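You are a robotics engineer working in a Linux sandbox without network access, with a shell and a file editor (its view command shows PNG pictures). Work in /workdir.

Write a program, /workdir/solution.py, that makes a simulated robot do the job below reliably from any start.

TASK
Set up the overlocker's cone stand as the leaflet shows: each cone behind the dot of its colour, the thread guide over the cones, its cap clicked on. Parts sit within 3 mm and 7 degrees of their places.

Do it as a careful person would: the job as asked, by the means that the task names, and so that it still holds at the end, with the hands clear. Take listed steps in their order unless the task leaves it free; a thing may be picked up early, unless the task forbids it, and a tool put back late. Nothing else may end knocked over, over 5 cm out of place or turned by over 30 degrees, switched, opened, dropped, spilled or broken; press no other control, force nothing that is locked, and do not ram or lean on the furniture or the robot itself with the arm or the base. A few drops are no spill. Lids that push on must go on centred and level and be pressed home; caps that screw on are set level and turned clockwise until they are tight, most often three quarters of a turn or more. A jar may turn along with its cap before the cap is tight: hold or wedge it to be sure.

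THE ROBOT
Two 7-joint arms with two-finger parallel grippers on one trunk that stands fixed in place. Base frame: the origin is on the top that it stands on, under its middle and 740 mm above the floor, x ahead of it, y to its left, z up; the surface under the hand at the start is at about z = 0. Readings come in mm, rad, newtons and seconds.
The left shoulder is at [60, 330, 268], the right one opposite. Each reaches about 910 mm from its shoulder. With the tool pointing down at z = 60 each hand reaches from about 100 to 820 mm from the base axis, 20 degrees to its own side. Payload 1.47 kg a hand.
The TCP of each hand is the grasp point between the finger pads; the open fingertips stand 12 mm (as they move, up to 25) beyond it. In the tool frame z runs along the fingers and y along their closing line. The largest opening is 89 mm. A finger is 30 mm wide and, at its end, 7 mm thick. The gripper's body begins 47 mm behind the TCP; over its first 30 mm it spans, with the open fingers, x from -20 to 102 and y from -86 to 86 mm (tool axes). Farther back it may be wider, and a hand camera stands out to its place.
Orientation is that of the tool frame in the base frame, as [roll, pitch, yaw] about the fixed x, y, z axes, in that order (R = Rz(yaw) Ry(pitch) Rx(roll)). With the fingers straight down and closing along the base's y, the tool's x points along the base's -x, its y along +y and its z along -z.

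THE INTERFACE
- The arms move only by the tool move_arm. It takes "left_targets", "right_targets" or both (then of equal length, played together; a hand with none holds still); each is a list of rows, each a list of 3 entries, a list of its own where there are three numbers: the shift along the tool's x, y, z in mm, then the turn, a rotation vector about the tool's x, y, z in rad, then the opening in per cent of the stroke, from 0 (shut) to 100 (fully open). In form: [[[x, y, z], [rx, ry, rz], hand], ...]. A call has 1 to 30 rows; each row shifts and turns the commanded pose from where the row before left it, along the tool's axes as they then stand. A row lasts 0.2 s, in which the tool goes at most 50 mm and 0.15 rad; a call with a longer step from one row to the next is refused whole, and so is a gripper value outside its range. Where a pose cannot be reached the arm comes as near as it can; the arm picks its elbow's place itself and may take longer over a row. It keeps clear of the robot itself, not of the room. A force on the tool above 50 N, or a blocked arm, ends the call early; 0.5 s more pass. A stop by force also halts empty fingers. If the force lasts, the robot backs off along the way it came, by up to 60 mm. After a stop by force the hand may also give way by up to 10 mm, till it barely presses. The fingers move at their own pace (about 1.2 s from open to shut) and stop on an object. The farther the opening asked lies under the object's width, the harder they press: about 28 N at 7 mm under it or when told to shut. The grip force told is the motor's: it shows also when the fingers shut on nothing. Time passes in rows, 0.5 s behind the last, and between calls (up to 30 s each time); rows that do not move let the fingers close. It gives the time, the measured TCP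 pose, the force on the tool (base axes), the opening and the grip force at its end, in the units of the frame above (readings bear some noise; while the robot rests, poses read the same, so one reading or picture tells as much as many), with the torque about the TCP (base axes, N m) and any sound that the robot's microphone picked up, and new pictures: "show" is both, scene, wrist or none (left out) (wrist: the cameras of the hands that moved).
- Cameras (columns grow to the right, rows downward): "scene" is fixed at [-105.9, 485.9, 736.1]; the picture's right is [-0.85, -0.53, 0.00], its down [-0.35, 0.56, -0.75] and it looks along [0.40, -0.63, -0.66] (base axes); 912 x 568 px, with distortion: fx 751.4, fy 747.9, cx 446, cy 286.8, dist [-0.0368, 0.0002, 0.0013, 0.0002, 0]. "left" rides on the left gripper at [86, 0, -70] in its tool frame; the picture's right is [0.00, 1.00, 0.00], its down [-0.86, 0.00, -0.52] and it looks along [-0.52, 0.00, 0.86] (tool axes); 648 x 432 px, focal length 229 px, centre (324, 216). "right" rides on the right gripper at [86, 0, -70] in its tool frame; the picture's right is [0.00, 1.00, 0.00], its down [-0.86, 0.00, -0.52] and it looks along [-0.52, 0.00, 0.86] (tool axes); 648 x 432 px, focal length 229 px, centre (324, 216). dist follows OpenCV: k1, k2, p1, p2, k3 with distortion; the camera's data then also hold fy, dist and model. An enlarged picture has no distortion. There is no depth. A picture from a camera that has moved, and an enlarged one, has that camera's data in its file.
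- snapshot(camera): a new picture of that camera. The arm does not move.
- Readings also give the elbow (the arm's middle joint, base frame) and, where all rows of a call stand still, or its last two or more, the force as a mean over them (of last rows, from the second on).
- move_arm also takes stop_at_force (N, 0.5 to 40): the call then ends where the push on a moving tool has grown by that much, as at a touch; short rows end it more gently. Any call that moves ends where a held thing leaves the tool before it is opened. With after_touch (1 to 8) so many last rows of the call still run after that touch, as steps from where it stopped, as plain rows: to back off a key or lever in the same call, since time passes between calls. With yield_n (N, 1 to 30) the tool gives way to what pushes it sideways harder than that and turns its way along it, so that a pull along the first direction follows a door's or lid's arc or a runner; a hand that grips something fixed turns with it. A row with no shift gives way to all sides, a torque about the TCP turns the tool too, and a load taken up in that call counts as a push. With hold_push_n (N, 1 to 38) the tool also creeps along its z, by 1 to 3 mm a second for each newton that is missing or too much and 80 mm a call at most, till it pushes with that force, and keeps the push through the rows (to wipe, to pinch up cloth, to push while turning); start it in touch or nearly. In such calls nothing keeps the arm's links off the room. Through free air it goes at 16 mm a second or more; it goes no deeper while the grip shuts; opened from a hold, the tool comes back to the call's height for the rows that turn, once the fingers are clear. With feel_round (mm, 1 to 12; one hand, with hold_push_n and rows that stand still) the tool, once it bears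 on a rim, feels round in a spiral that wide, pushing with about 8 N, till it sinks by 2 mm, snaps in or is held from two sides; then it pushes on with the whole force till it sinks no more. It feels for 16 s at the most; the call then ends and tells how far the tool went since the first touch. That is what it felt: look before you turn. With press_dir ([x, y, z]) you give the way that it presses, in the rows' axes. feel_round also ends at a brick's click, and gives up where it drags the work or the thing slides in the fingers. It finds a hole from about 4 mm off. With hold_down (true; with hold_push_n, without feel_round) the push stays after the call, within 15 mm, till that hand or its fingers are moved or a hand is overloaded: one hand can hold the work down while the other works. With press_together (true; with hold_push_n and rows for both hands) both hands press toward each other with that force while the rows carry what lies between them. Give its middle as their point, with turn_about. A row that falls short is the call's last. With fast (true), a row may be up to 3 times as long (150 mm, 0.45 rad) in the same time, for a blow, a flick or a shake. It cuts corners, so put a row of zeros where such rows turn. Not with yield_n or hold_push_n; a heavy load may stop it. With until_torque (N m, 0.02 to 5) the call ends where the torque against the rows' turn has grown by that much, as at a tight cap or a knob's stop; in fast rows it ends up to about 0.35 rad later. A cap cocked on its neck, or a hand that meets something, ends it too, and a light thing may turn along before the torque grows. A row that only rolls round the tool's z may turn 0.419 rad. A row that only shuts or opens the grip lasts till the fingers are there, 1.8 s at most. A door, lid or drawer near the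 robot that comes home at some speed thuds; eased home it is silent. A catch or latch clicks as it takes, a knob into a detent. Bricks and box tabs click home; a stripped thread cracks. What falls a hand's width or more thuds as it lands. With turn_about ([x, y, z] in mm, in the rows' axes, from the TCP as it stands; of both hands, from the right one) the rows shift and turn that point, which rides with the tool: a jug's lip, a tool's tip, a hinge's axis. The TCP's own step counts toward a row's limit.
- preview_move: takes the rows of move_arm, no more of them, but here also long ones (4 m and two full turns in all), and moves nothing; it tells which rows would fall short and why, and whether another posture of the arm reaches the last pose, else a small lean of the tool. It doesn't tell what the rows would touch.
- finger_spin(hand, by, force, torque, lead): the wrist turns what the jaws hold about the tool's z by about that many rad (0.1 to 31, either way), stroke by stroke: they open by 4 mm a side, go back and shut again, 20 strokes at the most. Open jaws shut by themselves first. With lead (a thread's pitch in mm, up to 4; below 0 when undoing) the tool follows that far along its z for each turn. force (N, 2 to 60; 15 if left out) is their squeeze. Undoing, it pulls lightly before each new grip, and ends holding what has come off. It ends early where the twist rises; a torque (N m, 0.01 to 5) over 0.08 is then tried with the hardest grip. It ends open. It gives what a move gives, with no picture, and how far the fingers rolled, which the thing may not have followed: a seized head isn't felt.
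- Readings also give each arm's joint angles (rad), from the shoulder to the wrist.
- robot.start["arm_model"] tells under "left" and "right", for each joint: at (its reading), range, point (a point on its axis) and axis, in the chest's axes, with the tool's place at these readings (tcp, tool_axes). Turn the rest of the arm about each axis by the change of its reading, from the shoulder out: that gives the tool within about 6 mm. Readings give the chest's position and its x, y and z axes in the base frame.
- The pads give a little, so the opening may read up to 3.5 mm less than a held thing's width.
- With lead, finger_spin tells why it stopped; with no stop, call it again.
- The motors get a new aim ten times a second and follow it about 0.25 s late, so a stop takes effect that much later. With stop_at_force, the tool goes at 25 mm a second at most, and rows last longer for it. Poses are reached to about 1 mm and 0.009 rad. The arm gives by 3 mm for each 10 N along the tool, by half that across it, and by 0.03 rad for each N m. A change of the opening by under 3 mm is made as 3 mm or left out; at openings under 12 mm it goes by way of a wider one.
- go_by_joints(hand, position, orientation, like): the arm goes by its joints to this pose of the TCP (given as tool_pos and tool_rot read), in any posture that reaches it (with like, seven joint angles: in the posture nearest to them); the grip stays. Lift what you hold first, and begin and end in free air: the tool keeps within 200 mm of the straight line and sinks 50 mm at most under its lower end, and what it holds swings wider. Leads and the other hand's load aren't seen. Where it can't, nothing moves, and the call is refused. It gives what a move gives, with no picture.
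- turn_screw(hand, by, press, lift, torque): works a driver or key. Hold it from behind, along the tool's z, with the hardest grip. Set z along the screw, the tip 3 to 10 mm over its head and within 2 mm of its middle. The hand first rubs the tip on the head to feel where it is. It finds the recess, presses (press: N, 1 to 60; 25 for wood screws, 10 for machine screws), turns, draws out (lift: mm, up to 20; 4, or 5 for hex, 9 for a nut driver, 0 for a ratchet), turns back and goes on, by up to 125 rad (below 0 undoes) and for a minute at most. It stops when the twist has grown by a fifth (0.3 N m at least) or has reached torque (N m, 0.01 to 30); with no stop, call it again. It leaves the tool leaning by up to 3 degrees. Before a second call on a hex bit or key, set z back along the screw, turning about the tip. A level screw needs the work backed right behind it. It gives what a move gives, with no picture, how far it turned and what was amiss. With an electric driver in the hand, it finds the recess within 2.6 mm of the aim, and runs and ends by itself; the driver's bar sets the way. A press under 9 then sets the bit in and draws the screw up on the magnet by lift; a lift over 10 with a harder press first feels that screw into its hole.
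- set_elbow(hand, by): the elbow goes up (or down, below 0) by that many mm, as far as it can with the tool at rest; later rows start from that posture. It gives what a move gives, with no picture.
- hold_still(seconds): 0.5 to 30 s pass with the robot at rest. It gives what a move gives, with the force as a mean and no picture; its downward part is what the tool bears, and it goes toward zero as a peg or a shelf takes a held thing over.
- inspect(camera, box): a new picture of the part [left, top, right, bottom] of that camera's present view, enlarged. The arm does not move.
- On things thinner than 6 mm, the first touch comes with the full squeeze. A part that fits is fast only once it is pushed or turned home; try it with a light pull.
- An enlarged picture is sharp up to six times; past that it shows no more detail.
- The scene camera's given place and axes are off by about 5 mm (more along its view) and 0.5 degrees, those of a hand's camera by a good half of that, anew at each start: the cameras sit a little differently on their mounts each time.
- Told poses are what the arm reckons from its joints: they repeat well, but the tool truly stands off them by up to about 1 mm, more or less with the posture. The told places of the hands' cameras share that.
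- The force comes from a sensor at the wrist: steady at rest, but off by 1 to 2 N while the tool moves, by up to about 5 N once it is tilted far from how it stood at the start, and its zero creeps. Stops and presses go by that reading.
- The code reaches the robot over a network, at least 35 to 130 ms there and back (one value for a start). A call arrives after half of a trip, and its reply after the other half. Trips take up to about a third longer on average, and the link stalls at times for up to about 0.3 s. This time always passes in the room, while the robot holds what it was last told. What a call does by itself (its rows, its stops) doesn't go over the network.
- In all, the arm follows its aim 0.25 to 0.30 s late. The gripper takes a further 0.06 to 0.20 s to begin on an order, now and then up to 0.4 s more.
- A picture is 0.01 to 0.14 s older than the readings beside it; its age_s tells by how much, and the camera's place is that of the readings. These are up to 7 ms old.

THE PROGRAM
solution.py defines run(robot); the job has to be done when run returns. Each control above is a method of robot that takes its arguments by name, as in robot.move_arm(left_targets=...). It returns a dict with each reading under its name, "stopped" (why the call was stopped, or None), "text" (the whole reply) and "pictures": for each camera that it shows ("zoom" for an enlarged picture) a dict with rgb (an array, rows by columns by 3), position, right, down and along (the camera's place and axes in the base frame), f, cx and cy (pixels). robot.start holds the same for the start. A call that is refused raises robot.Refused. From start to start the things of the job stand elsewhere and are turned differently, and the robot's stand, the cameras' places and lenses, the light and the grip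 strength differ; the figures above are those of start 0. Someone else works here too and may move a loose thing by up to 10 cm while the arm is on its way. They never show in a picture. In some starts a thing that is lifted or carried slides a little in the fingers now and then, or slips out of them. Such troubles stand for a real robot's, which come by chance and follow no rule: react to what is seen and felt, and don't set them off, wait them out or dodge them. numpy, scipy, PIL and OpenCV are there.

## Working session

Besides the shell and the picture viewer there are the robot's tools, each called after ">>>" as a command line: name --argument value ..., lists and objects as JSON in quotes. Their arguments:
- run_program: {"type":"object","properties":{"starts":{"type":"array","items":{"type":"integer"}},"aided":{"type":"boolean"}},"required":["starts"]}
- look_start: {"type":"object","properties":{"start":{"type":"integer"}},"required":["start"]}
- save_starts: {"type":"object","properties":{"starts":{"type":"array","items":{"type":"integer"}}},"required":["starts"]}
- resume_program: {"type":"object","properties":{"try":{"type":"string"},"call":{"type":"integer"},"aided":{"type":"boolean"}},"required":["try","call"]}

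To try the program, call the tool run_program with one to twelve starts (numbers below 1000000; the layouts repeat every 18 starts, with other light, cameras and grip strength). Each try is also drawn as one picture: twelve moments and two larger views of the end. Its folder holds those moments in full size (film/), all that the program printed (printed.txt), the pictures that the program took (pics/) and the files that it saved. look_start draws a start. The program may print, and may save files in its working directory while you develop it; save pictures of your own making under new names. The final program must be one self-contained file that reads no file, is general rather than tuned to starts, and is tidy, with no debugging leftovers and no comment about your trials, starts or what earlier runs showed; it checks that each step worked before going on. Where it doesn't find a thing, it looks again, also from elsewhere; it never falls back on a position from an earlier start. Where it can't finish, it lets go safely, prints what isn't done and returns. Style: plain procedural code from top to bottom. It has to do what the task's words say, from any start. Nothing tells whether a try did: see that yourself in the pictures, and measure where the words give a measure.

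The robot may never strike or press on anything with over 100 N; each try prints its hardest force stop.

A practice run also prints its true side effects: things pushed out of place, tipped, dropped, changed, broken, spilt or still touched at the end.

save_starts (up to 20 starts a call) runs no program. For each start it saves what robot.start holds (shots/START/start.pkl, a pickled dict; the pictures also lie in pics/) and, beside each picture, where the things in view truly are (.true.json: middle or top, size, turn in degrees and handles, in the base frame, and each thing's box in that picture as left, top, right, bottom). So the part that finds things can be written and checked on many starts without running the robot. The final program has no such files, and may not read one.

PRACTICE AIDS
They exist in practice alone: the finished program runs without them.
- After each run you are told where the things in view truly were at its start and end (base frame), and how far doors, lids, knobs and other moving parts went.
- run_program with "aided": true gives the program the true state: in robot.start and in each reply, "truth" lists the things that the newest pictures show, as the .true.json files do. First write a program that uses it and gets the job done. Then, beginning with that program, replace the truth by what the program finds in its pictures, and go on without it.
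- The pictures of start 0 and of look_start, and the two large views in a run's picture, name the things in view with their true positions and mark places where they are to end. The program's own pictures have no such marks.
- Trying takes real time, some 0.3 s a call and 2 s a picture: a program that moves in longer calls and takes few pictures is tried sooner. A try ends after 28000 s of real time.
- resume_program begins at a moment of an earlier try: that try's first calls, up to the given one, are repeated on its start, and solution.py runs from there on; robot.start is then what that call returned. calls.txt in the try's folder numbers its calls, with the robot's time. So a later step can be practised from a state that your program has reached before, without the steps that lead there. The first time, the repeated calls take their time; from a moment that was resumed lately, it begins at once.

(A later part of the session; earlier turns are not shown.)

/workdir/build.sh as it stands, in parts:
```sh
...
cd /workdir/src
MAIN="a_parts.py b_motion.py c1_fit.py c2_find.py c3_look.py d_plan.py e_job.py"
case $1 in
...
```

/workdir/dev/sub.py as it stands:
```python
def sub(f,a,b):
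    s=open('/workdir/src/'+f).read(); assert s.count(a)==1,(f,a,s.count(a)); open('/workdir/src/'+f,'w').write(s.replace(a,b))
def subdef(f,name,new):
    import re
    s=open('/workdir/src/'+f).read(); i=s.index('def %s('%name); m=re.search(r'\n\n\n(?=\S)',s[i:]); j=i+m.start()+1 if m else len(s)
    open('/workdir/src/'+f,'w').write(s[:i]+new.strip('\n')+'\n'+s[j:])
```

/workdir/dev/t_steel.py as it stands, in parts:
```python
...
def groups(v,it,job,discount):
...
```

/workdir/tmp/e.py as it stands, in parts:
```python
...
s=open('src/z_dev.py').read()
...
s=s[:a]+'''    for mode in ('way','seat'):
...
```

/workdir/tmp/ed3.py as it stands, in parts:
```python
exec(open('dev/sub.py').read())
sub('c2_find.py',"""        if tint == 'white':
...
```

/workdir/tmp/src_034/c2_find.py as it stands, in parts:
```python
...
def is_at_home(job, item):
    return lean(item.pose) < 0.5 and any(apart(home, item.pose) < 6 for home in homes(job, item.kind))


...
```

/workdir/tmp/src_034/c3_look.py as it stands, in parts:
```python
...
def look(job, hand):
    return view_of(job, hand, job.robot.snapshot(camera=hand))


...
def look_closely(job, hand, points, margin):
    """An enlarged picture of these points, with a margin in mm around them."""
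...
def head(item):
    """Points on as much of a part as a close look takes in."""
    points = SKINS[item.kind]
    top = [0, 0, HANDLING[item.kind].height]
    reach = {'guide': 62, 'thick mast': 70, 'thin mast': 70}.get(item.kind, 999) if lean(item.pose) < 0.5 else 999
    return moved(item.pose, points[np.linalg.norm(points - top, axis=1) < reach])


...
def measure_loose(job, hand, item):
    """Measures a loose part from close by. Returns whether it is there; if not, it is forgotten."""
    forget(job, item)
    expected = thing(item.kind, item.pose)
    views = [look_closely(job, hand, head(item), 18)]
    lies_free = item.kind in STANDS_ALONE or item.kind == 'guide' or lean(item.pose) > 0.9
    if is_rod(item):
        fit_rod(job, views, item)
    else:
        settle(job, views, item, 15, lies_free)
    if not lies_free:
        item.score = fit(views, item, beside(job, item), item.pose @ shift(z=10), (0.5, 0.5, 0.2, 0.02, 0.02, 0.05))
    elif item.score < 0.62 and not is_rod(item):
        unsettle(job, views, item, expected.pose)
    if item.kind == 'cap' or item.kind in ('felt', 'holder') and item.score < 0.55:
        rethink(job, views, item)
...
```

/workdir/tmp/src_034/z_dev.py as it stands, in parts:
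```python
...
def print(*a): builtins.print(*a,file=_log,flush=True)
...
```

```bash
cd /workdir; sed -n '/== felt 0/,/== holder 3/p' runs/034_start161/log.txt | cut -c1-190 | grep -v 'J \[' | head -90
```

```text
== felt 0 real 988 cpu 66
 take felt(185,-416,11) L0.25 s0.57 right cost 76 flip True stop [ 230.5 -495.     8.7] L0.0 toollean 0.11 pitch -0.30 
  v041 look_again [0s] 
   #280 430s r m [ 176.6 -415.1   96.5] F [-0.5 -0.4 -0.5] w 67.2 0.0    
  v042 measure_loose [0s] felt(185,-417,12) L0.29 s0.67 d [ 0.6 -1.6  0.8] r [-1.8 -3.7  0.5] True
   #282 432s r m [ 176.3 -419.1   58.8] F [-0.7 -0.6 -0.4] w 67.2 0.1    
   #283 434s r m [ 176.2 -416.8   33. ] F [-0.5 -0.4 -0.4] w 67.2 0.0 [6]   
   #284 436s r m [ 176.4 -417.1   32.6] F [-0.5 -0.5 -0.4] w 47.2 5.2    
   #286 439s r m [ 176.4 -417.    60.4] F [-0.5 -0.4 -0.6] w 47.2 4.6 [12]   
   #288 441s r m [ 176.4 -416.6  254.6] F [-0.4 -0.5 -0.6] w 47.2 5.7    
   #290 446s r m [ 230.4 -496.3   84.5] F [ 0.6 -0.2  0.5] w 47.2 5.4    
  v043 measure_grip [0s] d [-0.  -0.2 -2.1] r [-0.3  1.   0. ] s0.74
   #292 447s r m [ 230.5 -496.2   71.7] F [ 0.  -0.1  0.4] w 47.2 4.9    
   #293 450s r m [ 230.5 -496.8   35.6] F [ 0.2 -0.4  1.3] w 47.2 5.5 [3]  stopped in row 13 (right hand): touch; the 
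   #294 451s r m [ 230.5 -496.8   35.5] F [ 0.2 -0.3  0.5] w 68.0 0.1    
   #296 453s r m [ 229.7 -497.1  252.9] F [ 0.1 -0.4  0.2] w 68.0 0.0    
 take felt(231,-495,14) s0.45 right cost 7 flip True put toollean 0.00 pitch -0.00 
  v044 look_again [0s] 
   #300 457s r m [ 230.  -494.9   90.9] F [-0.3 -0.4 -0.3] w 68.0 0.3    
  v045 measure_loose [0s] felt(231,-495,14) s0.61 d [0.3 0.4 0.1] r [0.  0.2 0. ] True
   #302 458s r m [ 230.2 -495.2   52.9] F [-0.5 -0.7 -0.5] w 68.0 0.1    
   #303 460s r m [ 230.6 -495.6   31.8] F [-0.3 -0.5 -0.1] w 68.0 0.1 [6]   
   #304 461s r m [ 232.2 -495.7   32.5] F [ 0.9 -0.6  0.4] w 46.4 15.6    
   #306 463s r m [ 230.8 -495.    39.7] F [-0.5 -0.5 -0.2] w 50.4 6.2 [12]  stopped in row 2 (right hand): the held thing left the tool; the commanded pose is now the 
felt 1: it slipped out of the fingers
   #308 465s r m [ 230.8 -494.9  169.3] F [-0.2 -0.6 -0.3] w 48.4 0.1   stopped in row 4 (right hand): the held thing left the tool; the commanded pose is now the 
felt 1: it slipped out of the fingers
   #309 466s r m [ 231. -495.  169.] F [-0.3 -0.5 -0.2] w 59.5 0.1    
   #311 467s r m [ 230.7 -494.4  252.7] F [-0.1 -0.6 -0.4] w 59.5 0.1    
   #312 468s r m [ 230.7 -494.4  252.8] F [-0.3 -0.6 -0.2] w 88.8 0.1    
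  v046 look_around [6s] +felt(233,-494,14) s0.51
 take felt(233,-494,14) s0.51 right cost 12 flip True put toollean 0.00 pitch -0.00 
  v047 look_again [0s] 
   #332 504s r m [ 232.1 -493.7   90.7] F [-0.4 -0.5 -0.2] w 68.0 0.0    
  v048 measure_loose [0s] felt(232,-493,14) s0.62 d [-0.2  0.5  0.1] r [ 0.4 -0.4  0. ] True
   #334 505s r m [ 232.4 -493.2   53.1] F [-0.4 -0.5 -0.4] w 68.0 0.0    
   #335 507s r m [ 232.3 -493.6   31.5] F [-0.2 -0.7 -0.2] w 68.0 0.0 [6]   
   #336 508s r m [ 232.4 -493.8   32. ] F [-0.1 -1.1  1.7] w 49.6 5.2    
   #338 512s r m [ 232.5 -494.1   59.7] F [-0.5 -0.3 -0.1] w 51.1 0.0 [12]  stopped in row 6 (right hand): the held thing left the tool; the commanded pose is now the 
felt 1: it slipped out of the fingers
   #339 513s r m [ 232.5 -494.1   59.7] F [-0.5 -0.4 -0.2] w 60.4 0.1    
   #341 515s r m [ 231.7 -493.7  253.1] F [-0.4 -0.4 -0.3] w 60.4 0.2    
   #342 516s r m [ 231.8 -493.8  253. ] F [-0.4 -0.5 -0.3] w 88.8 0.2    
  v049 look_around [7s] +felt(233,-494,14) s0.51
 take felt(233,-494,14) s0.51 right cost 12 flip True put toollean 0.00 pitch -0.00 
  v050 look_again [0s] 
   #362 552s r m [ 232.5 -494.4   90.6] F [-0.3 -0.6 -0.1] w 68.0 0.1    
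  v051 measure_loose [0s] felt(233,-494,14) s0.62 d [0.1 0.6 0.1] r [ 0.5 -0.4 -0. ] True
   #364 554s r m [ 232.8 -493.3   52.6] F [-0.5 -0.1 -0.1] w 68.0 0.1    
   #365 556s r m [ 233.1 -493.8   31.6] F [-0.4 -0.6 -0.2] w 68.0 0.1 [6]   
   #366 557s r m [ 233.  -493.6   32.1] F [-0.8  0.5  3.2] w 48.8 2.5    
   #368 560s r m [ 232.5 -493.7   41.9] F [-0.5 -0.3 -0.4] w 48.8 0.0 [12]  stopped in row 3 (right hand): the held thing left the tool; the commanded pose is now the 
felt 1: it slipped out of the fingers
   #369 561s r m [ 232.6 -493.8   41.9] F [-0.3 -0.5 -0.2] w 59.2 0.0    
   #371 563s r m [ 232.3 -493.1  252.6] F [-0.3 -0.7 -0.6] w 59.2 0.1    
   #372 564s r m [ 232.5 -493.2  252.4] F [-0.5 -0.5 -0.3] w 88.8 0.1    
  v052 look_around [7s] +felt(234,-494,14) s0.49
 take felt(234,-494,14) s0.49 right cost 12 flip True put toollean 0.00 pitch -0.00 
  v053 look_again [0s] 
   #392 600s r m [ 233.8 -494.2   90.8] F [-0.3 -0.3  0. ] w 68.0 0.0    
  v054 measure_loose [0s] felt(234,-494,14) s0.62 d [-0.1  0.5  0.1] r [ 0.4 -0.4 -0. ] True
   #394 601s r m [ 233.5 -494.1   52.3] F [-0.5 -0.3 -0.1] w 68.0 0.1    
   #395 602s r m [ 233.4 -494.5   31.1] F [-0.4 -0.6 -0.2] w 68.0 0.0 [6]   
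   #396 604s r m [ 233.3 -494.5   32.1] F [-0.4 -0.9  1.2] w 49.6 3.8    
   #398 608s r m [ 233.6 -494.1   59.3] F [-0.2 -0.5 -0.4] w 49.6 2.7 [12]   
   #400 609s r m [ 233.2 -494.4  252.8] F [-0.3 -0.5 -0.5] w 49.6 3.1    
   #402 616s r m [ 257.3 -314.8  189.5] F [-0.2 -0.6 -0.5] w 49.6 3.4    
  v055 measure_grip [0s] d [-0.5 -0.1 -2.5] r [-0.4  0.1 -0.1] s0.72
  v056 measure_seat [0s] d [ 0.2 -0.  -0.1] r [-0.   0.4  0. ] s['0.69', '0.69']
   #405 617s r m [ 257.9 -314.5  143.9] F [-0.3 -0.5 -0.2] w 49.6 3.0    
   #406 621s r m [ 258.1 -314.8  125.1] F [-0.4 -0.4 -0.3] w 49.6 3.1 [5]   
   #407 623s r m [ 258.  -314.5   76.3] F [-0.3 -0.5 -0.1] w 49.6 3.4 [5]   
   #408 624s r m [ 257.8 -314.2   70.8] F [-0.3 -0.6 -0.1] w 49.6 3.0 [5]   
   #409 626s r m [ 257.7 -314.2   70.7] F [-0.2 -0.5 -0.1] w 68.0 0.2    
   #410 627s r m [ 257.7 -313.9  176.4] F [-0.3 -0.6 -0.6] w 68.0 0.0    
  v057 sits [0s] felt(258,-315,35) s0.73 d [-0.2 -0.5 -0.1] r [-0.5 -0.3 -0.2] True
   #413 628s r m [ 257.6 -314.3  253.1] F [-0.1 -0.2  0.1] w 68.0 0.1    
== holder 3 real 1345 cpu 88
```

View /workdir/runs/034_start159/film.png

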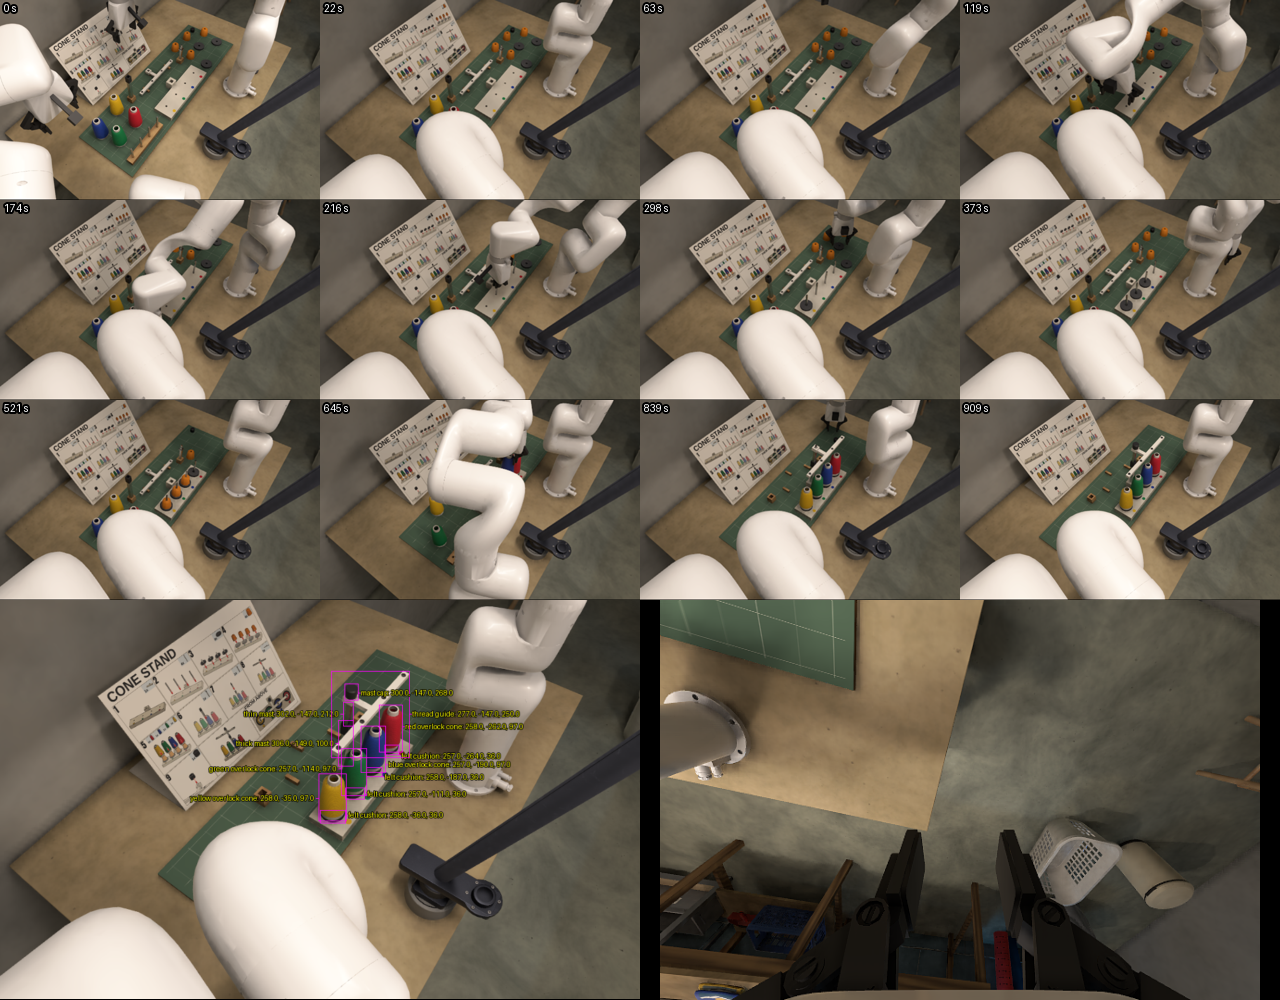

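```bash
cd /workdir; ls runs/034_start159 | grep -v '^v[0-9]'; ls runs/034_start159/film; grep -h 'sits.*\(guide\|cap\|mast\)' runs/034*/log.txt | cut -c1-150; grep -h 'sits.*\(guide\|cap\|mast\).*ERR' runs/0*/log.txt | cut -c1-190 | tail -12
```

```text
calls.txt
film
film.png
log.txt
pics
printed.txt
solution.py
00_0s.png
01_22s.png
02_63s.png
03_119s.png
04_174s.png
05_216s.png
06_298s.png
07_373s.png
08_521s.png
09_645s.png
10_839s.png
11_909s.png
  v102 sits [0s] thick mast(306,-150,85) s0.75 d [ 0.2 -0.1  0. ] r [ 0.4 -0.1  0.2] True
  v109 sits [0s] thin mast(307,-150,198) s0.74 d [-0.3 -0.  -0. ] r [-0.2  0.5  0.2] True
  v114 sits [0s] guide(250,-150,244) L0.10 s0.73 d [-6.7  0.1 -0.1] r [  0.2 -10.5  -0.9] True
  v124 sits [0s] cap(300,-147,268) s0.67 d [0.4 2.3 0. ] r [-1.6 -0.7  0. ] True
  v102 sits [0s] thick mast(306,-50,85) s0.75 d [ 1.1 -0.6  0. ] r [-0.6 -0.1 -0.1] True
  v109 sits [0s] thin mast(308,-50,198) s0.73 d [-0.1  0.1 -0. ] r [0.2 0.5 0.1] True
  v114 sits [0s] guide(250,-50,243) L0.11 s0.76 d [-6.8  0.3 -0.1] r [ -0.2 -10.7  -0.2] True
  v120 sits [0s] cap(299,-50,268) s0.80 d [-0.8 -0.1  0.2] r [-0.3  0.6  0. ] True
  v120 sits [0s] thick mast(307,-200,83) s0.72 d [0.2 0.1 0. ] r [ 0.1 -0.5 -0.2] True
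  v127 sits [0s] thin mast(308,-200,196) s0.71 d [0.8 0.5 0. ] r [-0.4  0.2  0. ] True
  v132 sits [0s] guide(251,-200,242) L0.10 s0.72 d [-6.4  0.1 -0.1] r [  0.1 -10.6  -0. ] True
  v138 sits [0s] cap(300,-200,267) s0.79 d [-0.4 -0.1  0.2] r [-0.5  1.1 -0. ] True
  v108 sits [0s] thick mast(257,-200,84) s0.73 d [ 0.2 -0.8  0. ] r [-0.1 -0.2  0.2] True
  v115 sits [0s] thin mast(258,-200,197) s0.75 d [ 1.   0.2 -0. ] r [-0.3  0.4  0.3] True
  v120 sits [0s] guide(200,-198,243) L0.10 s0.75 d [-7.4  1.6 -0.2] r [-1.  -9.9 -0.6] True
  v126 sits [0s] cap(249,-200,267) s0.78 d [-1.  -0.8  0.2] r [-0.5  1.5  0. ] True
  v106 sits [0s] thick mast(257,-199,84) s0.74 d [ 0.   0.1 -0. ] r [-0.2 -0.3 -0.1] True
  v113 sits [0s] thin mast(257,-199,197) s0.73 d [-0.2  0.4 -0. ] r [-0.3  0.4 -0. ] True
  v118 sits [0s] guide(200,-199,242) L0.11 s0.70 d [-6.6 -0.1 -0.1] r [ -0.1 -10.9  -0.3] True
  v131 sits [0s] cap(250,-200,267) s0.67 d [ 0.9 -0.5  0.1] r [ 0.4 -0.3  0. ] True
  v106 sits [0s] thick mast(308,-50,84) s0.75 d [-0.9  0.1  0. ] r [-0.2 -0.1  0.3] True
  v113 sits [0s] thin mast(307,-50,197) s0.74 d [ 0.7 -0.2 -0. ] r [0.2 0.2 0. ] True
  v118 sits [0s] guide(250,-49,243) L0.10 s0.76 d [-6.7  0.4 -0.1] r [ -0.1 -10.   -0.5] True
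  v124 sits [0s] cap(299,-49,267) s0.77 d [-1.   0.8  0.1] r [-0.5  2.1 -0. ] True
  v104 sits [0s] thick mast(307,-200,84) s0.74 d [-0.1  0.4 -0. ] r [ 0.2  0.  -0. ] True
  v111 sits [0s] thin mast(308,-200,197) s0.69 d [ 0.9 -0.2 -0. ] r [-0.3  0.3  0.1] True
  v116 sits [0s] guide(251,-199,242) L0.11 s0.71 d [-6.7 -0.3 -0.1] r [  0.1 -11.   -0.3] True
```

```bash
cd /workdir; for s in 159 160; do sed -n '/== cone 0/,/== thick/p' runs/034_start$s/log.txt | grep 'measure_grip\|measure_seat\|sits\|==\| take' | cut -c1-130; done; sed -n '/== cone 1/,/== cone 2/p' runs/034_start159/log.txt | tail -28 | cut -c1-150
```

```text
== cone 0 real 1164 cpu 68
 take cone/r(322,95,60) s0.59 right cost 11 flip False put toollean 0.00 pitch -0.00 
  v064 measure_grip [0s] d [ 0.8 -0.  -6. ] r [-0.3 -0.1  0. ] s0.73
  v065 measure_seat [0s] d [-0.3  0.3 -0.1] r [-0.  -0.   0.2] s['0.82']
  v066 measure_grip [0s] d [ 0.2  0.2 -7.6] r [ 0.  -0.9 -0. ] s0.73
  v067 measure_seat [0s] d [ 0.   0.  -0.1] r [-0.   0.   0.1] s['0.83']
  v068 measure_grip [0s] d [-0.1 -0.2 -0.2] r [0.2 0.4 0. ] s0.74
  v069 measure_seat [0s] d [ 0.3  0.7 -0.1] r [0.  0.  0.2] s['0.74']
  v070 sits [0s] cone/r(258,-262,93) s0.82 d [ 0.4  0.  -0.1] r [ 0.3 -0.8 -0.1] True
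== cone 1 real 1296 cpu 69
 take cone/b(401,214,60) s0.58 left cost 12 flip False put toollean 0.01 pitch -0.00 
  v073 measure_grip [0s] d [-0.1 -0.7 -1.7] r [-0.   0.7 -0. ] s0.67
  v074 measure_seat [0s] d [-1.3 -1.5 -0. ] r [ 0. -0. -0.] s['0.76']
  v075 measure_grip [0s] d [-0.7  0.1  0.3] r [0.3 0.5 0. ] s0.65
  v076 measure_seat [0s] d [ 0.6 -0.3 -0. ] r [-0. -0. -0.] s['0.65']
  v077 measure_grip [0s] d [ 0.1  0.  -0.3] r [0.2 0.4 0. ] s0.67
  v078 measure_seat [0s] d [-0.3 -0.  -0. ] r [-0. -0.  0.] s['0.63']
  v079 sits [0s] cone/b(257,-190,92) s0.79 d [ 0.6 -1.3 -0.2] r [ 0.9 -0.2 -0.1] True
== cone 2 real 1385 cpu 70
 take cone/g(322,195,60) s0.63 left cost 3 flip False put toollean 0.01 pitch -0.00 
  v082 measure_grip [0s] d [ 0.2 -0.7 -1.3] r [-0.  -0.1 -0. ] s0.67
  v083 measure_seat [0s] d [ 0.1  0.7 -0. ] r [-0.  -0.  -0.1] s['0.81']
  v084 measure_grip [0s] d [-0.6  0.1  0.5] r [-0.1  1.1  0. ] s0.67
  v085 measure_seat [0s] d [ 0.6 -0.  -0. ] r [-0.  -0.  -0.1] s['0.77']
  v086 measure_grip [0s] d [ 0.   0.1 -0.4] r [0.1 0.1 0. ] s0.69
  v087 measure_seat [0s] d [ 0.   0.1 -0. ] r [-0. -0. -0.] s['0.76']
  v088 sits [0s] cone/g(256,-113,91) s0.80 d [-0.3 -1.9 -0. ] r [ 0.8 -0.1  0.1] True
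== cone 3 real 1461 cpu 71
 take cone/y(423,95,60) s0.61 left cost 4 flip False put toollean 0.00 pitch -0.00 
  v091 measure_grip [0s] d [ 0.2  0.6 -1.1] r [ 0.1  0.7 -0. ] s0.53
  v092 measure_seat [0s] d [-0.6 -0.7  0. ] r [-0.  -0.   0.2] s['0.79']
  v093 measure_grip [0s] d [ 1.1  0.8 -1.1] r [ 0.5 -1.2  0. ] s0.77
  v094 measure_seat [0s] d [-0.2 -0.5  0. ] r [ 0.  -0.   0.1] s['0.72']
  v095 sits [0s] cone/y(256,-36,91) s0.78 d [0.6 0.5 0.1] r [ 0.9 -0.5 -0.1] True
== thick mast 0 real 1518 cpu 72
== cone 0 real 1317 cpu 102
 take cone/r(321,194,60) s0.50 right cost 7 flip False put toollean 0.01 pitch -0.00 
 take cone/r(322,192,60) s0.64 right cost 6 flip False put toollean 0.01 pitch -0.00 
  v070 measure_grip [0s] d [ 1.  -0.3 -1.2] r [-0.3 -1.3  0. ] s0.74
  v071 measure_seat [0s] d [ 0.1 -0.8 -0. ] r [0. 0. 0.] s['0.87']
  v072 measure_grip [0s] d [ 0.3 -0.2 -0. ] r [0.1 0.5 0. ] s0.74
  v073 measure_seat [0s] d [-0.1  0.2 -0.1] r [ 0.  -0.   0.1] s['0.85']
  v074 sits [0s] cone/r(258,-164,91) s0.81 d [0.5 0.1 0.1] r [ 0.1  0.4 -0. ] True
== cone 1 real 1446 cpu 116
 take cone/b(401,300,60) s0.45 left cost 16 flip False put toollean 0.00 pitch -0.00 
  v077 measure_grip [0s] d [ 0.7  0.4 -2.2] r [ 0.1  0.6 -0. ] s0.67
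  v078 measure_seat [0s] d [-1.9  0.6  0. ] r [ 0. -0. -0.] s['0.75']
  v079 measure_grip [0s] d [ 0.5 -0.2 -0.1] r [ 0.2 -0.7  0. ] s0.64
  v080 measure_seat [0s] d [ 0.5 -0.3 -0.1] r [ 0.  -0.   0.1] s['0.65']
  v081 sits [0s] cone/b(255,-90,91) s0.70 d [-0.5 -1.6 -0.1] r [-0.2  0.2 -0. ] True
== cone 2 real 1516 cpu 116
 take cone/g(308,308,60) s0.44 left cost 4 flip False put toollean 0.01 pitch -0.00 
  v084 measure_grip [0s] d [ 1.6  0.2 -4.5] r [0.3 0.2 0. ] s0.66
  v085 measure_seat [0s] d [-0.4  0.5  0. ] r [-0.  -0.  -0.1] s['0.79']
  v086 measure_grip [0s] d [-0.5 -0.2  0. ] r [ 0.2 -0.6 -0. ] s0.65
  v087 measure_seat [0s] d [ 0.3 -0.6 -0. ] r [ 0.   0.  -0.1] s['0.73']
  v088 sits [0s] cone/g(256,-14,91) s0.72 d [-0.3 -2.4 -0. ] r [-0.7  0.1  0.1] True
== cone 3 real 1570 cpu 117
 take cone/y(408,207,60) s0.52 left cost 4 flip False put toollean 0.01 pitch -0.00 
  v091 measure_grip [0s] d [0. 0. 0.] r [0. 0. 0.] s0.25
  v092 measure_seat [0s] d [-0.2  0.6  0. ] r [ 0.  -0.   0.1] s['0.78']
  v093 measure_grip [0s] d [-0.6  0.5 -1.3] r [-0.4  0.8 -0. ] s0.36
  v094 measure_seat [0s] d [-0.7 -0.2 -0. ] r [ 0.  0. -0.] s['0.71']
  v095 sits [0s] cone/y(255,65,91) s0.72 d [ 0.   0.7 -0.1] r [-0.2 -0.3 -0. ] True
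== thick mast 0 real 1622 cpu 118
   #422 625s l m [399.9 214.3 194.6] F [ 0.5 -0.2  0.5] w 66.0 0.0    
  v072 measure_loose [0s] cone/b(400,214,60) s0.76 d [-0.6 -0.4 -0.2] r [-0.9  0.3  0. ] True
   #424 627s l m [399.9 214.4 155.9] F [ 0.3 -0.2  0.3] w 66.0 0.1    
   #425 630s l m [400.3 214.1 108. ] F [ 0.4 -0.1  0.4] w 66.0 0.1 [6]   
   #426 632s l m [400.3 213.9 108.2] F [ 0.4 -0.4  0.5] w 45.6 22.0    
   #428 635s l m [399.7 214.1 135.8] F [ 0.3 -0.2 -0.3] w 45.6 21.8 [12]   
   #430 637s l m [400.  214.2 327.1] F [ 0.6 -0.2 -0.3] w 45.6 22.3    
   #431 639s l J [ 256.3 -186.5  327.4] F [ 0.5  0.  -0.4] w 45.6 22.1  [ 1.2  0.3  0.   1.4  0.   1.4 -0.2]  
   #432 640s l m [ 258.6 -185.2  297.2] F [ 0.4 -0.1 -0.1] w 45.6 22.5    
  v073 measure_grip [0s] d [-0.1 -0.7 -1.7] r [-0.   0.7 -0. ] s0.67
  v074 measure_seat [0s] d [-1.3 -1.5 -0. ] r [ 0. -0. -0.] s['0.76']
   #435 641s l m [ 257.4 -186.3  221. ] F [ 0.4 -0.2 -0.1] w 45.6 22.6    
   #436 645s l m [ 257.5 -186.7  200.8] F [ 0.5 -0.1 -0.2] w 45.6 22.2 [5]   
   #437 647s l m [ 256.7 -187.7  147.2] F [ 0.4 -0.1 -0.3] w 45.6 22.4 [5]   
   #438 650s l m [ 257.7 -188.1  139.2] F [0.4 0.  1.7] w 45.6 22.5 [5]  stopped in row 6 (left hand): touch; the c 
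  v075 measure_grip [0s] d [-0.7  0.1  0.3] r [0.3 0.5 0. ] s0.65
  v076 measure_seat [0s] d [ 0.6 -0.3 -0. ] r [-0. -0. -0.] s['0.65']
   #441 651s l m [ 257.1 -187.5  146.7] F [ 0.5 -0.1 -0.2] w 45.6 22.6 [6]   
   #442 653s l m [ 257.1 -187.9  139.7] F [0.  0.6 3.5] w 45.6 22.8 [4]   
  v077 measure_grip [0s] d [ 0.1  0.  -0.3] r [0.2 0.4 0. ] s0.67
  v078 measure_seat [0s] d [-0.3 -0.  -0. ] r [-0. -0.  0.] s['0.63']
   #445 655s l m [ 257.5 -186.   144.8] F [ 0.4 -0.1 -0.5] w 45.6 22.8 [6]   
   #446 656s l m [ 257.7 -187.1  139.4] F [ 0.3 -0.5  1.2] w 45.6 23.4 [4]  stopped in row 7 (left hand): touch; the c 
   #447 658s l m [ 257.2 -186.2  139.6] F [ 0.5 -0.1  0.5] w 66.0 0.1    
   #448 659s l m [ 257.4 -185.8  217.9] F [ 0.2 -0.1  0.5] w 65.6 0.0    
  v079 sits [0s] cone/b(257,-190,92) s0.79 d [ 0.6 -1.3 -0.2] r [ 0.9 -0.2 -0.1] True
   #451 660s l m [ 257.  -185.8  254.6] F [ 0.4 -0.2  0.7] w 65.6 0.2    
== cone 2 real 1385 cpu 70
```

```bash
cd /workdir; python3 - <<'E'
import re,glob,numpy as np
for kind in ('cone','felt','holder','pin'):
    D=[];T=[]
    for f in sorted(glob.glob('runs/03[0-4]*/log.txt')):
        hand=None
        for l in open(f):
            if l.startswith(' take'): hand='left' if ' left ' in l else 'right'
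            m=re.search(r'sits \[\d+s\] '+kind+r'\S* (?:L\S+ )?s(\S+) d \[([^]]*)\]',l)
            if m and 'True' in l:
                d=np.array(m.group(2).split(),float); D.append((np.hypot(*d[:2]),hand,f[5:17],d[:2]))
    r=np.array([d[0] for d in D]); print(kind,len(r),np.percentile(r,[50,75,90,97,100]).round(1),[(d[1][0],d[2],d[3].tolist()) for d in D if d[0]>2.1][:12])
E
```

```text
cone 92 [1.1 1.5 2.1 2.7 3.1] [('r', '030_start111', [0.8, -2.1]), ('r', '030_start113', [-0.5, 2.1]), ('r', '030_start117', [-0.1, 2.6]), ('r', '032_start145', [1.3, -2.8]), ('r', '032_start145', [0.3, 2.2]), ('r', '033_start153', [0.0, 2.3]), ('r', '033_start153', [-0.5, 2.8]), ('r', '033_start156', [0.5, 2.9]), ('l', '034_start160', [-0.3, -2.4]), ('r', '034_start163', [-1.0, 2.5])]
felt 138 [0.7 0.9 1.4 1.8 2.6] [('r', '033_start153', [1.7, -2.0])]
holder 105 [0.5 0.9 1.2 1.5 1.7] []
pin 152 [0.4 1.  1.6 2.2 2.6] [('l', '030_start120', [0.2, -2.4]), ('r', '030_start120', [-0.1, 2.2]), ('r', '032_start142', [0.5, 2.2]), ('r', '032_start148', [0.2, 2.5]), ('r', '033_start156', [0.6, 2.2]), ('r', '033_start156', [-0.3, 2.6])]
```

```bash
cd /workdir; python3 - <<'E'
import re,glob,numpy as np
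R=[]
for f in sorted(glob.glob('runs/0*/log.txt')):
    for l in open(f):
        m=re.search(r'sits \[\d+s\] cone.*? d \[([^]]*)\].*TRUE \[(-?\d+), (-?\d+), (-?\d+)\]',l)
        if m:
            x,y,z=map(int,m.groups()[1:]); dx=(x-207+25)%50-25
            dy=min((y-(p+s) for p in (-200,-150,-100,-50,0,100) for s in (-114,-38,38,114)),key=abs)
            R.append((f[5:17],dx,dy,z,m.group(1)))
print(len(R)); 
from collections import Counter
print(sorted(Counter(round(np.hypot(r[1],r[2]),1) for r in R).items())); print([r for r in R if np.hypot(r[1],r[2])>1.9])
E
cat runs/034_start159/printed.txt | head; head -5 runs/034_start159/calls.txt
```

```text
60
[(np.float64(0.0), 13), (np.float64(1.0), 18), (np.float64(1.4), 20), (np.float64(2.0), 5), (np.float64(2.2), 4)]
[('027_start76/', 0, 2, 97, '-1.6  1.1 -0.2'), ('027_start79/', 0, -2, 97, '-0.2 -1.4 -0.2'), ('027_start80/', -1, 2, 97, '-1.2  1.3 -0.2'), ('027_start83/', 1, -2, 97, ' 0.2 -1.7  0.1'), ('032_start146', 1, 2, 97, '-0.1  0.1  0.1'), ('033_start151', 2, 0, 97, ' 1.6 -0.2 -0. '), ('033_start151', 1, 2, 97, '0.5 1.  0.1'), ('033_start155', 0, -2, 97, '-0.5 -1.9 -0.1'), ('033_start157', 0, 2, 97, '-0.1  1.6 -0.1')]
1 3.5 s go_by_joints
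2 5.9 s go_by_joints
3 8.3 s go_by_joints
4 9.1 s move_arm
5 9.2 s snapshot
```

```bash
cd /workdir; export OMP_NUM_THREADS=1 OPENBLAS_NUM_THREADS=1; python3 - <<'E'
exec(open('dev/sub.py').read())
sub('c3_look.py','''    views = [look_closely(job, hand, head(item), 18)]
    lies_free =''','''    views = [look_closely(job, hand, head(item), 18)]
    if item.kind == 'guide' and not is_at_home(job, item):
        views.append(look(job, hand))
    lies_free =''')
E
./build.sh dev; python3 dev/mock.py 14 | tail -2
```

```text
2030 ../solution.py
The cone stand is set up.
5s
```

>>> run_program --starts '[166,167,168,169,170,171,176,183]'

```text
start 166: the program ran to its end; ended at 1078 s after 799 calls; force stops 0; side effects: none; picture: runs/035_start166/film.png
truly, at the start (base frame, mm): spool pin middle [232.0, 173.0, 59.0], turned -90.0 degrees; felt cushion middle [235.0, -445.0, 14.0], turned 106.0 degrees; cone holder middle [329.0, -436.0, 28.0], turned 113.0 degrees; yellow overlock cone middle [422.0, 45.0, 65.0], turned -90.0 degrees; spool pin middle [232.0, 121.0, 59.0], turned -90.0 degrees; felt cushion middle [109.0, -513.0, 5.0], turned -170.0 degrees; cone holder middle [371.0, -597.0, 28.0], turned -26.0 degrees; green overlock cone middle [322.0, 145.0, 65.0], turned -90.0 degrees; spool pin middle [232.0, 69.0, 59.0], turned -90.0 degrees; felt cushion middle [251.0, -528.0, 14.0], turned -153.0 degrees; cone holder middle [406.0, -438.0, 28.0], turned -163.0 degrees; blue overlock cone middle [422.0, 145.0, 65.0], turned -90.0 degrees; spool pin middle [232.0, 17.0, 59.0], turned -90.0 degrees; felt cushion middle [346.0, -510.0, 14.0], turned 15.0 degrees; cone holder middle [484.0, -617.0, 25.0], turned -88.0 degrees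; red overlock cone middle [322.0, 45.0, 65.0], turned -90.0 degrees
truly, at the end (base frame, mm): spool pin middle [257.0, -86.0, 63.0], turned 179.0 degrees; felt cushion middle [257.0, -314.0, 36.0], turned -125.0 degrees; yellow overlock cone middle [257.0, -86.0, 97.0], turned -90.0 degrees; felt cushion middle [257.0, -238.0, 36.0], turned -148.0 degrees; green overlock cone middle [257.0, -162.0, 97.0], turned -142.0 degrees; spool pin middle [257.0, -162.0, 63.0], turned 162.0 degrees; felt cushion middle [257.0, -85.0, 36.0], turned -2.0 degrees; blue overlock cone middle [258.0, -239.0, 97.0], turned -130.0 degrees; felt cushion middle [257.0, -162.0, 36.0], turned 63.0 degrees; red overlock cone middle [257.0, -313.0, 97.0], turned 160.0 degrees; thick mast middle [306.0, -200.0, 100.0], turned -180.0 degrees; thin mast middle [302.0, -200.0, 212.0], turned -90.0 degrees; thread guide middle [277.0, -199.0, 250.0], turned -90.0 degrees; mast cap middle [299.0, -200.0, 268.0], turned 148.0 degrees

start 167: the program ran to its end; ended at 952 s after 682 calls; force stops 0; side effects: none; picture: runs/035_start167/film.png
truly, at the start (base frame, mm): spool pin middle [232.0, 173.0, 59.0], turned -90.0 degrees; cone holder middle [312.0, -435.0, 28.0], turned 71.0 degrees; yellow overlock cone middle [408.0, 34.0, 65.0], turned -123.0 degrees; spool pin middle [232.0, 121.0, 59.0], turned -90.0 degrees; felt cushion middle [239.0, -612.0, 14.0], turned 158.0 degrees; cone holder middle [332.0, -591.0, 28.0], turned -90.0 degrees; green overlock cone middle [322.0, 145.0, 65.0], turned -90.0 degrees; spool pin middle [232.0, 69.0, 59.0], turned -90.0 degrees; felt cushion middle [37.0, -571.0, 5.0], turned 167.0 degrees; cone holder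 middle [424.0, -391.0, 28.0], turned 176.0 degrees; blue overlock cone middle [437.0, 136.0, 65.0], turned 14.0 degrees; spool pin middle [232.0, 17.0, 59.0], turned -90.0 degrees; felt cushion middle [350.0, -523.0, 14.0], turned -77.0 degrees; cone holder middle [415.0, -639.0, 26.0], turned 83.0 degrees; red overlock cone middle [322.0, 45.0, 65.0], turned -90.0 degrees; thick mast middle [407.0, -35.0, 92.0], turned -90.0 degrees
truly, at the end (base frame, mm): spool pin middle [257.0, -86.0, 63.0], turned -90.0 degrees; felt cushion middle [257.0, -314.0, 36.0], turned -177.0 degrees; cone holder middle [258.0, -162.0, 60.0], turned 111.0 degrees; yellow overlock cone middle [257.0, -86.0, 97.0], turned -126.0 degrees; spool pin middle [257.0, -162.0, 63.0], turned -100.0 degrees; felt cushion middle [257.0, -86.0, 36.0], turned -92.0 degrees; cone holder middle [257.0, -85.0, 60.0], turned 30.0 degrees; green overlock cone middle [257.0, -162.0, 97.0], turned -110.0 degrees; spool pin middle [257.0, -238.0, 63.0], turned 113.0 degrees; felt cushion middle [258.0, -238.0, 36.0], turned 19.0 degrees; cone holder middle [257.0, -238.0, 60.0], turned 119.0 degrees; blue overlock cone middle [257.0, -238.0, 97.0], turned 53.0 degrees; spool pin middle [257.0, -314.0, 63.0], turned -120.0 degrees; felt cushion middle [258.0, -162.0, 36.0], turned -38.0 degrees; cone holder middle [257.0, -313.0, 60.0], turned 52.0 degrees; red overlock cone middle [257.0, -315.0, 97.0], turned -150.0 degrees

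start 168: the program ran to its end; ended at 1001 s after 687 calls; force stops 0; side effects: none; picture: runs/035_start168/film.png
truly, at the start (base frame, mm): spool pin middle [232.0, 373.0, 59.0], turned -90.0 degrees; felt cushion middle [111.0, -203.0, 5.0], turned -23.0 degrees; cone holder middle [377.0, -218.0, 28.0], turned 78.0 degrees; yellow overlock cone middle [422.0, 245.0, 65.0], turned -90.0 degrees; spool pin middle [232.0, 321.0, 59.0], turned -90.0 degrees; felt cushion middle [240.0, -303.0, 14.0], turned -90.0 degrees; cone holder middle [350.0, -329.0, 28.0], turned -143.0 degrees; green overlock cone middle [322.0, 345.0, 65.0], turned -90.0 degrees; spool pin middle [232.0, 269.0, 59.0], turned -90.0 degrees; felt cushion middle [272.0, -425.0, 14.0], turned -118.0 degrees; cone holder middle [441.0, -209.0, 28.0], turned -94.0 degrees; blue overlock cone middle [436.0, 333.0, 65.0], turned 115.0 degrees; spool pin middle [232.0, 217.0, 59.0], turned -90.0 degrees; felt cushion middle [479.0, -372.0, 12.0], turned 89.0 degrees; cone holder middle [424.0, -303.0, 28.0], turned -90.0 degrees; red overlock cone middle [322.0, 245.0, 65.0], turned -90.0 degrees
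truly, at the end (base frame, mm): felt cushion middle [257.0, -114.0, 36.0], turned -54.0 degrees; yellow overlock cone middle [258.0, 115.0, 97.0], turned -90.0 degrees; felt cushion middle [257.0, -38.0, 36.0], turned 169.0 degrees; cone holder middle [257.0, 114.0, 60.0], turned -63.0 degrees; green overlock cone middle [257.0, 37.0, 97.0], turned -170.0 degrees; felt cushion middle [257.0, 38.0, 36.0], turned -48.0 degrees; blue overlock cone middle [257.0, -40.0, 97.0], turned -15.0 degrees; felt cushion middle [257.0, 114.0, 36.0], turned -153.0 degrees; cone holder middle [257.0, 37.0, 60.0], turned -80.0 degrees; red overlock cone middle [257.0, -114.0, 97.0], turned -33.0 degrees; thick mast middle [306.0, 0.0, 100.0], turned -180.0 degrees; thin mast middle [302.0, 0.0, 212.0], turned -90.0 degrees; thread guide middle [277.0, 0.0, 250.0], turned -90.0 degrees; mast cap middle [299.0, 0.0, 268.0], turned -33.0 degrees

start 169: the program ran to its end; ended at 965 s after 699 calls; force stops 0; side effects: none; picture: runs/035_start169/film.png
truly, at the start (base frame, mm): spool pin middle [232.0, 173.0, 59.0], turned -90.0 degrees; felt cushion middle [178.0, -425.0, 11.0], turned -58.0 degrees; cone holder middle [332.0, -415.0, 28.0], turned -90.0 degrees; yellow overlock cone middle [422.0, 45.0, 65.0], turned -90.0 degrees; spool pin middle [232.0, 121.0, 59.0], turned -90.0 degrees; felt cushion middle [146.0, -518.0, 5.0], turned -70.0 degrees; cone holder middle [321.0, -572.0, 28.0], turned -46.0 degrees; green overlock cone middle [322.0, 145.0, 65.0], turned -90.0 degrees; spool pin middle [232.0, 69.0, 59.0], turned -90.0 degrees; felt cushion middle [176.0, -621.0, 11.0], turned 134.0 degrees; cone holder middle [424.0, -415.0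, 28.0], turned -90.0 degrees; blue overlock cone middle [420.0, 125.0, 65.0], turned -94.0 degrees; spool pin middle [232.0, 17.0, 59.0], turned -90.0 degrees; felt cushion middle [325.0, -489.0, 14.0], turned -156.0 degrees; cone holder middle [466.0, -546.0, 28.0], turned 105.0 degrees; red overlock cone middle [322.0, 45.0, 65.0], turned -90.0 degrees
truly, at the end (base frame, mm): spool pin middle [257.0, -86.0, 63.0], turned -90.0 degrees; felt cushion middle [257.0, -314.0, 36.0], turned -128.0 degrees; cone holder middle [257.0, -314.0, 60.0], turned -90.0 degrees; yellow overlock cone middle [257.0, -85.0, 97.0], turned -80.0 degrees; spool pin middle [257.0, -162.0, 63.0], turned -101.0 degrees; felt cushion middle [257.0, -237.0, 36.0], turned -80.0 degrees; cone holder middle [258.0, -87.0, 60.0], turned 36.0 degrees; green overlock cone middle [257.0, -162.0, 97.0], turned -120.0 degrees; spool pin middle [257.0, -238.0, 63.0], turned 120.0 degrees; felt cushion middle [257.0, -163.0, 36.0], turned -61.0 degrees; cone holder middle [257.0, -238.0, 60.0], turned -140.0 degrees; blue overlock cone middle [258.0, -239.0, 97.0], turned -125.0 degrees; spool pin middle [257.0, -314.0, 63.0], turned -120.0 degrees; felt cushion middle [257.0, -87.0, 36.0], turned 44.0 degrees; red overlock cone middle [257.0, -314.0, 97.0], turned 160.0 degrees; thick mast middle [306.0, -199.0, 100.0], turned 180.0 degrees

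start 170: the program ran to its end; ended at 823 s after 617 calls; force stops 0; side effects: none; picture: runs/035_start170/film.png
truly, at the start (base frame, mm): spool pin middle [232.0, 173.0, 59.0], turned -90.0 degrees; felt cushion middle [212.0, -398.0, 14.0], turned 100.0 degrees; cone holder middle [332.0, -415.0, 28.0], turned -90.0 degrees; yellow overlock cone middle [426.0, 68.0, 65.0], turned 77.0 degrees; spool pin middle [232.0, 121.0, 59.0], turned -90.0 degrees; felt cushion middle [210.0, -503.0, 14.0], turned -120.0 degrees; cone holder middle [348.0, -584.0, 28.0], turned 98.0 degrees; green overlock cone middle [322.0, 145.0, 65.0], turned -90.0 degrees; spool pin middle [232.0, 69.0, 59.0], turned -90.0 degrees; felt cushion middle [15.0, -567.0, 5.0], turned -146.0 degrees; cone holder middle [417.0, -378.0, 28.0], turned -61.0 degrees; blue overlock cone middle [422.0, 145.0, 65.0], turned -90.0 degrees; spool pin middle [232.0, 17.0, 59.0], turned -90.0 degrees; felt cushion middle [327.0, -489.0, 14.0], turned 48.0 degrees; cone holder middle [487.0, -519.0, 24.0], turned -23.0 degrees; red overlock cone middle [322.0, 45.0, 65.0], turned -90.0 degrees
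truly, at the end (base frame, mm): spool pin middle [257.0, -162.0, 63.0], turned -90.0 degrees; felt cushion middle [257.0, -314.0, 36.0], turned 121.0 degrees; cone holder middle [258.0, -238.0, 60.0], turned -90.0 degrees; yellow overlock cone middle [257.0, -86.0, 97.0], turned 87.0 degrees; spool pin middle [257.0, -86.0, 63.0], turned -169.0 degrees; felt cushion middle [257.0, -237.0, 36.0], turned -149.0 degrees; cone holder middle [258.0, -86.0, 60.0], turned -143.0 degrees; green overlock cone middle [258.0, -163.0, 97.0], turned -120.0 degrees; spool pin middle [257.0, -238.0, 63.0], turned 120.0 degrees; felt cushion middle [257.0, -162.0, 36.0], turned 40.0 degrees; cone holder middle [257.0, -314.0, 60.0], turned -101.0 degrees; blue overlock cone middle [258.0, -239.0, 97.0], turned -120.0 degrees; spool pin middle [257.0, -314.0, 63.0], turned -120.0 degrees; felt cushion middle [258.0, -86.0, 36.0], turned -110.0 degrees; red overlock cone middle [257.0, -315.0, 97.0], turned 150.0 degrees; thick mast middle [306.0, -200.0, 100.0], turned -180.0 degrees

start 171: the program ran to its end; ended at 903 s after 675 calls; force stops 0; side effects: none; picture: runs/035_start171/film.png
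truly, at the start (base frame, mm): spool pin middle [232.0, 173.0, 59.0], turned -90.0 degrees; felt cushion middle [196.0, -405.0, 14.0], turned 7.0 degrees; cone holder middle [332.0, -415.0, 28.0], turned -90.0 degrees; yellow overlock cone middle [422.0, 45.0, 65.0], turned -90.0 degrees; spool pin middle [232.0, 121.0, 59.0], turned -90.0 degrees; cone holder middle [406.0, -510.0, 28.0], turned -102.0 degrees; green overlock cone middle [322.0, 145.0, 65.0], turned -90.0 degrees; spool pin middle [232.0, 69.0, 59.0], turned -90.0 degrees; cone holder middle [403.0, -375.0, 28.0], turned -5.0 degrees; blue overlock cone middle [422.0, 145.0, 65.0], turned -90.0 degrees; spool pin middle [232.0, 17.0, 59.0], turned -90.0 degrees; felt cushion middle [319.0, -634.0, 13.0], turned 118.0 degrees; cone holder middle [467.0, -592.0, 28.0], turned 10.0 degrees; red overlock cone middle [322.0, 45.0, 65.0], turned -90.0 degrees; thick mast middle [407.0, -35.0, 92.0], turned -90.0 degrees; thin mast middle [357.0, -355.0, 66.0], turned -90.0 degrees
truly, at the end (base frame, mm): felt cushion middle [257.0, -238.0, 36.0], turned -42.0 degrees; yellow overlock cone middle [257.0, -86.0, 97.0], turned -80.0 degrees; felt cushion middle [257.0, -163.0, 36.0], turned -34.0 degrees; green overlock cone middle [257.0, -162.0, 97.0], turned -130.0 degrees; felt cushion middle [257.0, -86.0, 36.0], turned -109.0 degrees; blue overlock cone middle [258.0, -239.0, 97.0], turned -130.0 degrees; felt cushion middle [258.0, -313.0, 36.0], turned -75.0 degrees; red overlock cone middle [257.0, -314.0, 97.0], turned 161.0 degrees; thick mast middle [306.0, -199.0, 100.0], turned 180.0 degrees; thin mast middle [302.0, -199.0, 212.0], turned -90.0 degrees; thread guide middle [277.0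, -198.0, 250.0], turned -90.0 degrees; mast cap middle [299.0, -199.0, 268.0], turned 29.0 degrees

start 176: the program ran to its end; ended at 1006 s after 672 calls; force stops 0; side effects: none; picture: runs/035_start176/film.png
truly, at the start (base frame, mm): spool pin middle [232.0, 273.0, 59.0], turned -90.0 degrees; felt cushion middle [179.0, -328.0, 11.0], turned 115.0 degrees; cone holder middle [363.0, -331.0, 28.0], turned 105.0 degrees; yellow overlock cone middle [410.0, 158.0, 65.0], turned -67.0 degrees; spool pin middle [232.0, 221.0, 59.0], turned -90.0 degrees; green overlock cone middle [322.0, 245.0, 65.0], turned -90.0 degrees; spool pin middle [232.0, 169.0, 59.0], turned -90.0 degrees; felt cushion middle [247.0, -450.0, 14.0], turned -18.0 degrees; cone holder middle [424.0, -315.0, 28.0], turned -90.0 degrees; blue overlock cone middle [422.0, 245.0, 65.0], turned -90.0 degrees; spool pin middle [232.0, 117.0, 59.0], turned -90.0 degrees; felt cushion middle [354.0, -407.0, 14.0], turned -111.0 degrees; cone holder middle [437.0, -392.0, 28.0], turned 116.0 degrees; red overlock cone middle [322.0, 145.0, 65.0], turned -90.0 degrees; thick mast middle [407.0, 65.0, 92.0], turned -90.0 degrees; thin mast middle [357.0, -255.0, 66.0], turned -90.0 degrees
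truly, at the end (base frame, mm): felt cushion middle [257.0, -214.0, 36.0], turned 57.0 degrees; yellow overlock cone middle [258.0, 15.0, 97.0], turned -87.0 degrees; felt cushion middle [257.0, -138.0, 36.0], turned -41.0 degrees; green overlock cone middle [258.0, -63.0, 97.0], turned -140.0 degrees; felt cushion middle [257.0, -63.0, 36.0], turned -78.0 degrees; blue overlock cone middle [257.0, -140.0, 97.0], turned 140.0 degrees; felt cushion middle [257.0, 14.0, 36.0], turned -49.0 degrees; red overlock cone middle [258.0, -214.0, 97.0], turned 160.0 degrees; thick mast middle [306.0, -100.0, 100.0], turned -180.0 degrees; thin mast middle [302.0, -99.0, 212.0], turned -90.0 degrees; thread guide middle [277.0, -99.0, 250.0], turned -90.0 degrees; mast cap middle [299.0, -100.0, 268.0], turned -20.0 degrees

start 183: the program ran to its end; ended at 960 s after 673 calls; force stops 0; side effects: none; picture: runs/035_start183/film.png
truly, at the start (base frame, mm): spool pin middle [232.0, 173.0, 59.0], turned -90.0 degrees; felt cushion middle [253.0, -477.0, 14.0], turned -4.0 degrees; cone holder middle [326.0, -431.0, 28.0], turned -76.0 degrees; yellow overlock cone middle [422.0, 45.0, 65.0], turned -90.0 degrees; spool pin middle [232.0, 121.0, 59.0], turned -90.0 degrees; felt cushion middle [126.0, -497.0, 5.0], turned -77.0 degrees; cone holder middle [332.0, -591.0, 28.0], turned -90.0 degrees; green overlock cone middle [322.0, 145.0, 65.0], turned -90.0 degrees; spool pin middle [232.0, 69.0, 59.0], turned -90.0 degrees; felt cushion middle [109.0, -623.0, 5.0], turned 19.0 degrees; cone holder middle [404.0, -428.0, 28.0], turned 45.0 degrees; blue overlock cone middle [422.0, 145.0, 65.0], turned -90.0 degrees; spool pin middle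 [232.0, 17.0, 59.0], turned -90.0 degrees; felt cushion middle [332.0, -503.0, 14.0], turned -90.0 degrees; cone holder middle [400.0, -528.0, 28.0], turned -68.0 degrees; red overlock cone middle [322.0, 45.0, 65.0], turned -90.0 degrees
truly, at the end (base frame, mm): spool pin middle [257.0, -86.0, 63.0], turned -90.0 degrees; felt cushion middle [257.0, -314.0, 36.0], turned 64.0 degrees; cone holder middle [257.0, -238.0, 60.0], turned -46.0 degrees; spool pin middle [257.0, -162.0, 63.0], turned -90.0 degrees; felt cushion middle [257.0, -238.0, 36.0], turned 122.0 degrees; cone holder middle [257.0, -161.0, 60.0], turned 40.0 degrees; green overlock cone middle [257.0, -163.0, 97.0], turned -130.0 degrees; spool pin middle [257.0, -238.0, 63.0], turned 120.0 degrees; felt cushion middle [257.0, -86.0, 36.0], turned -140.0 degrees; cone holder middle [258.0, -315.0, 60.0], turned 34.0 degrees; blue overlock cone middle [257.0, -240.0, 97.0], turned -130.0 degrees; spool pin middle [257.0, -314.0, 63.0], turned -111.0 degrees; felt cushion middle [257.0, -162.0, 36.0], turned -79.0 degrees; cone holder middle [257.0, -86.0, 60.0], turned -18.0 degrees; red overlock cone middle [257.0, -313.0, 97.0], turned 150.0 degrees; thick mast middle [306.0, -199.0, 100.0], turned -180.0 degrees
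```

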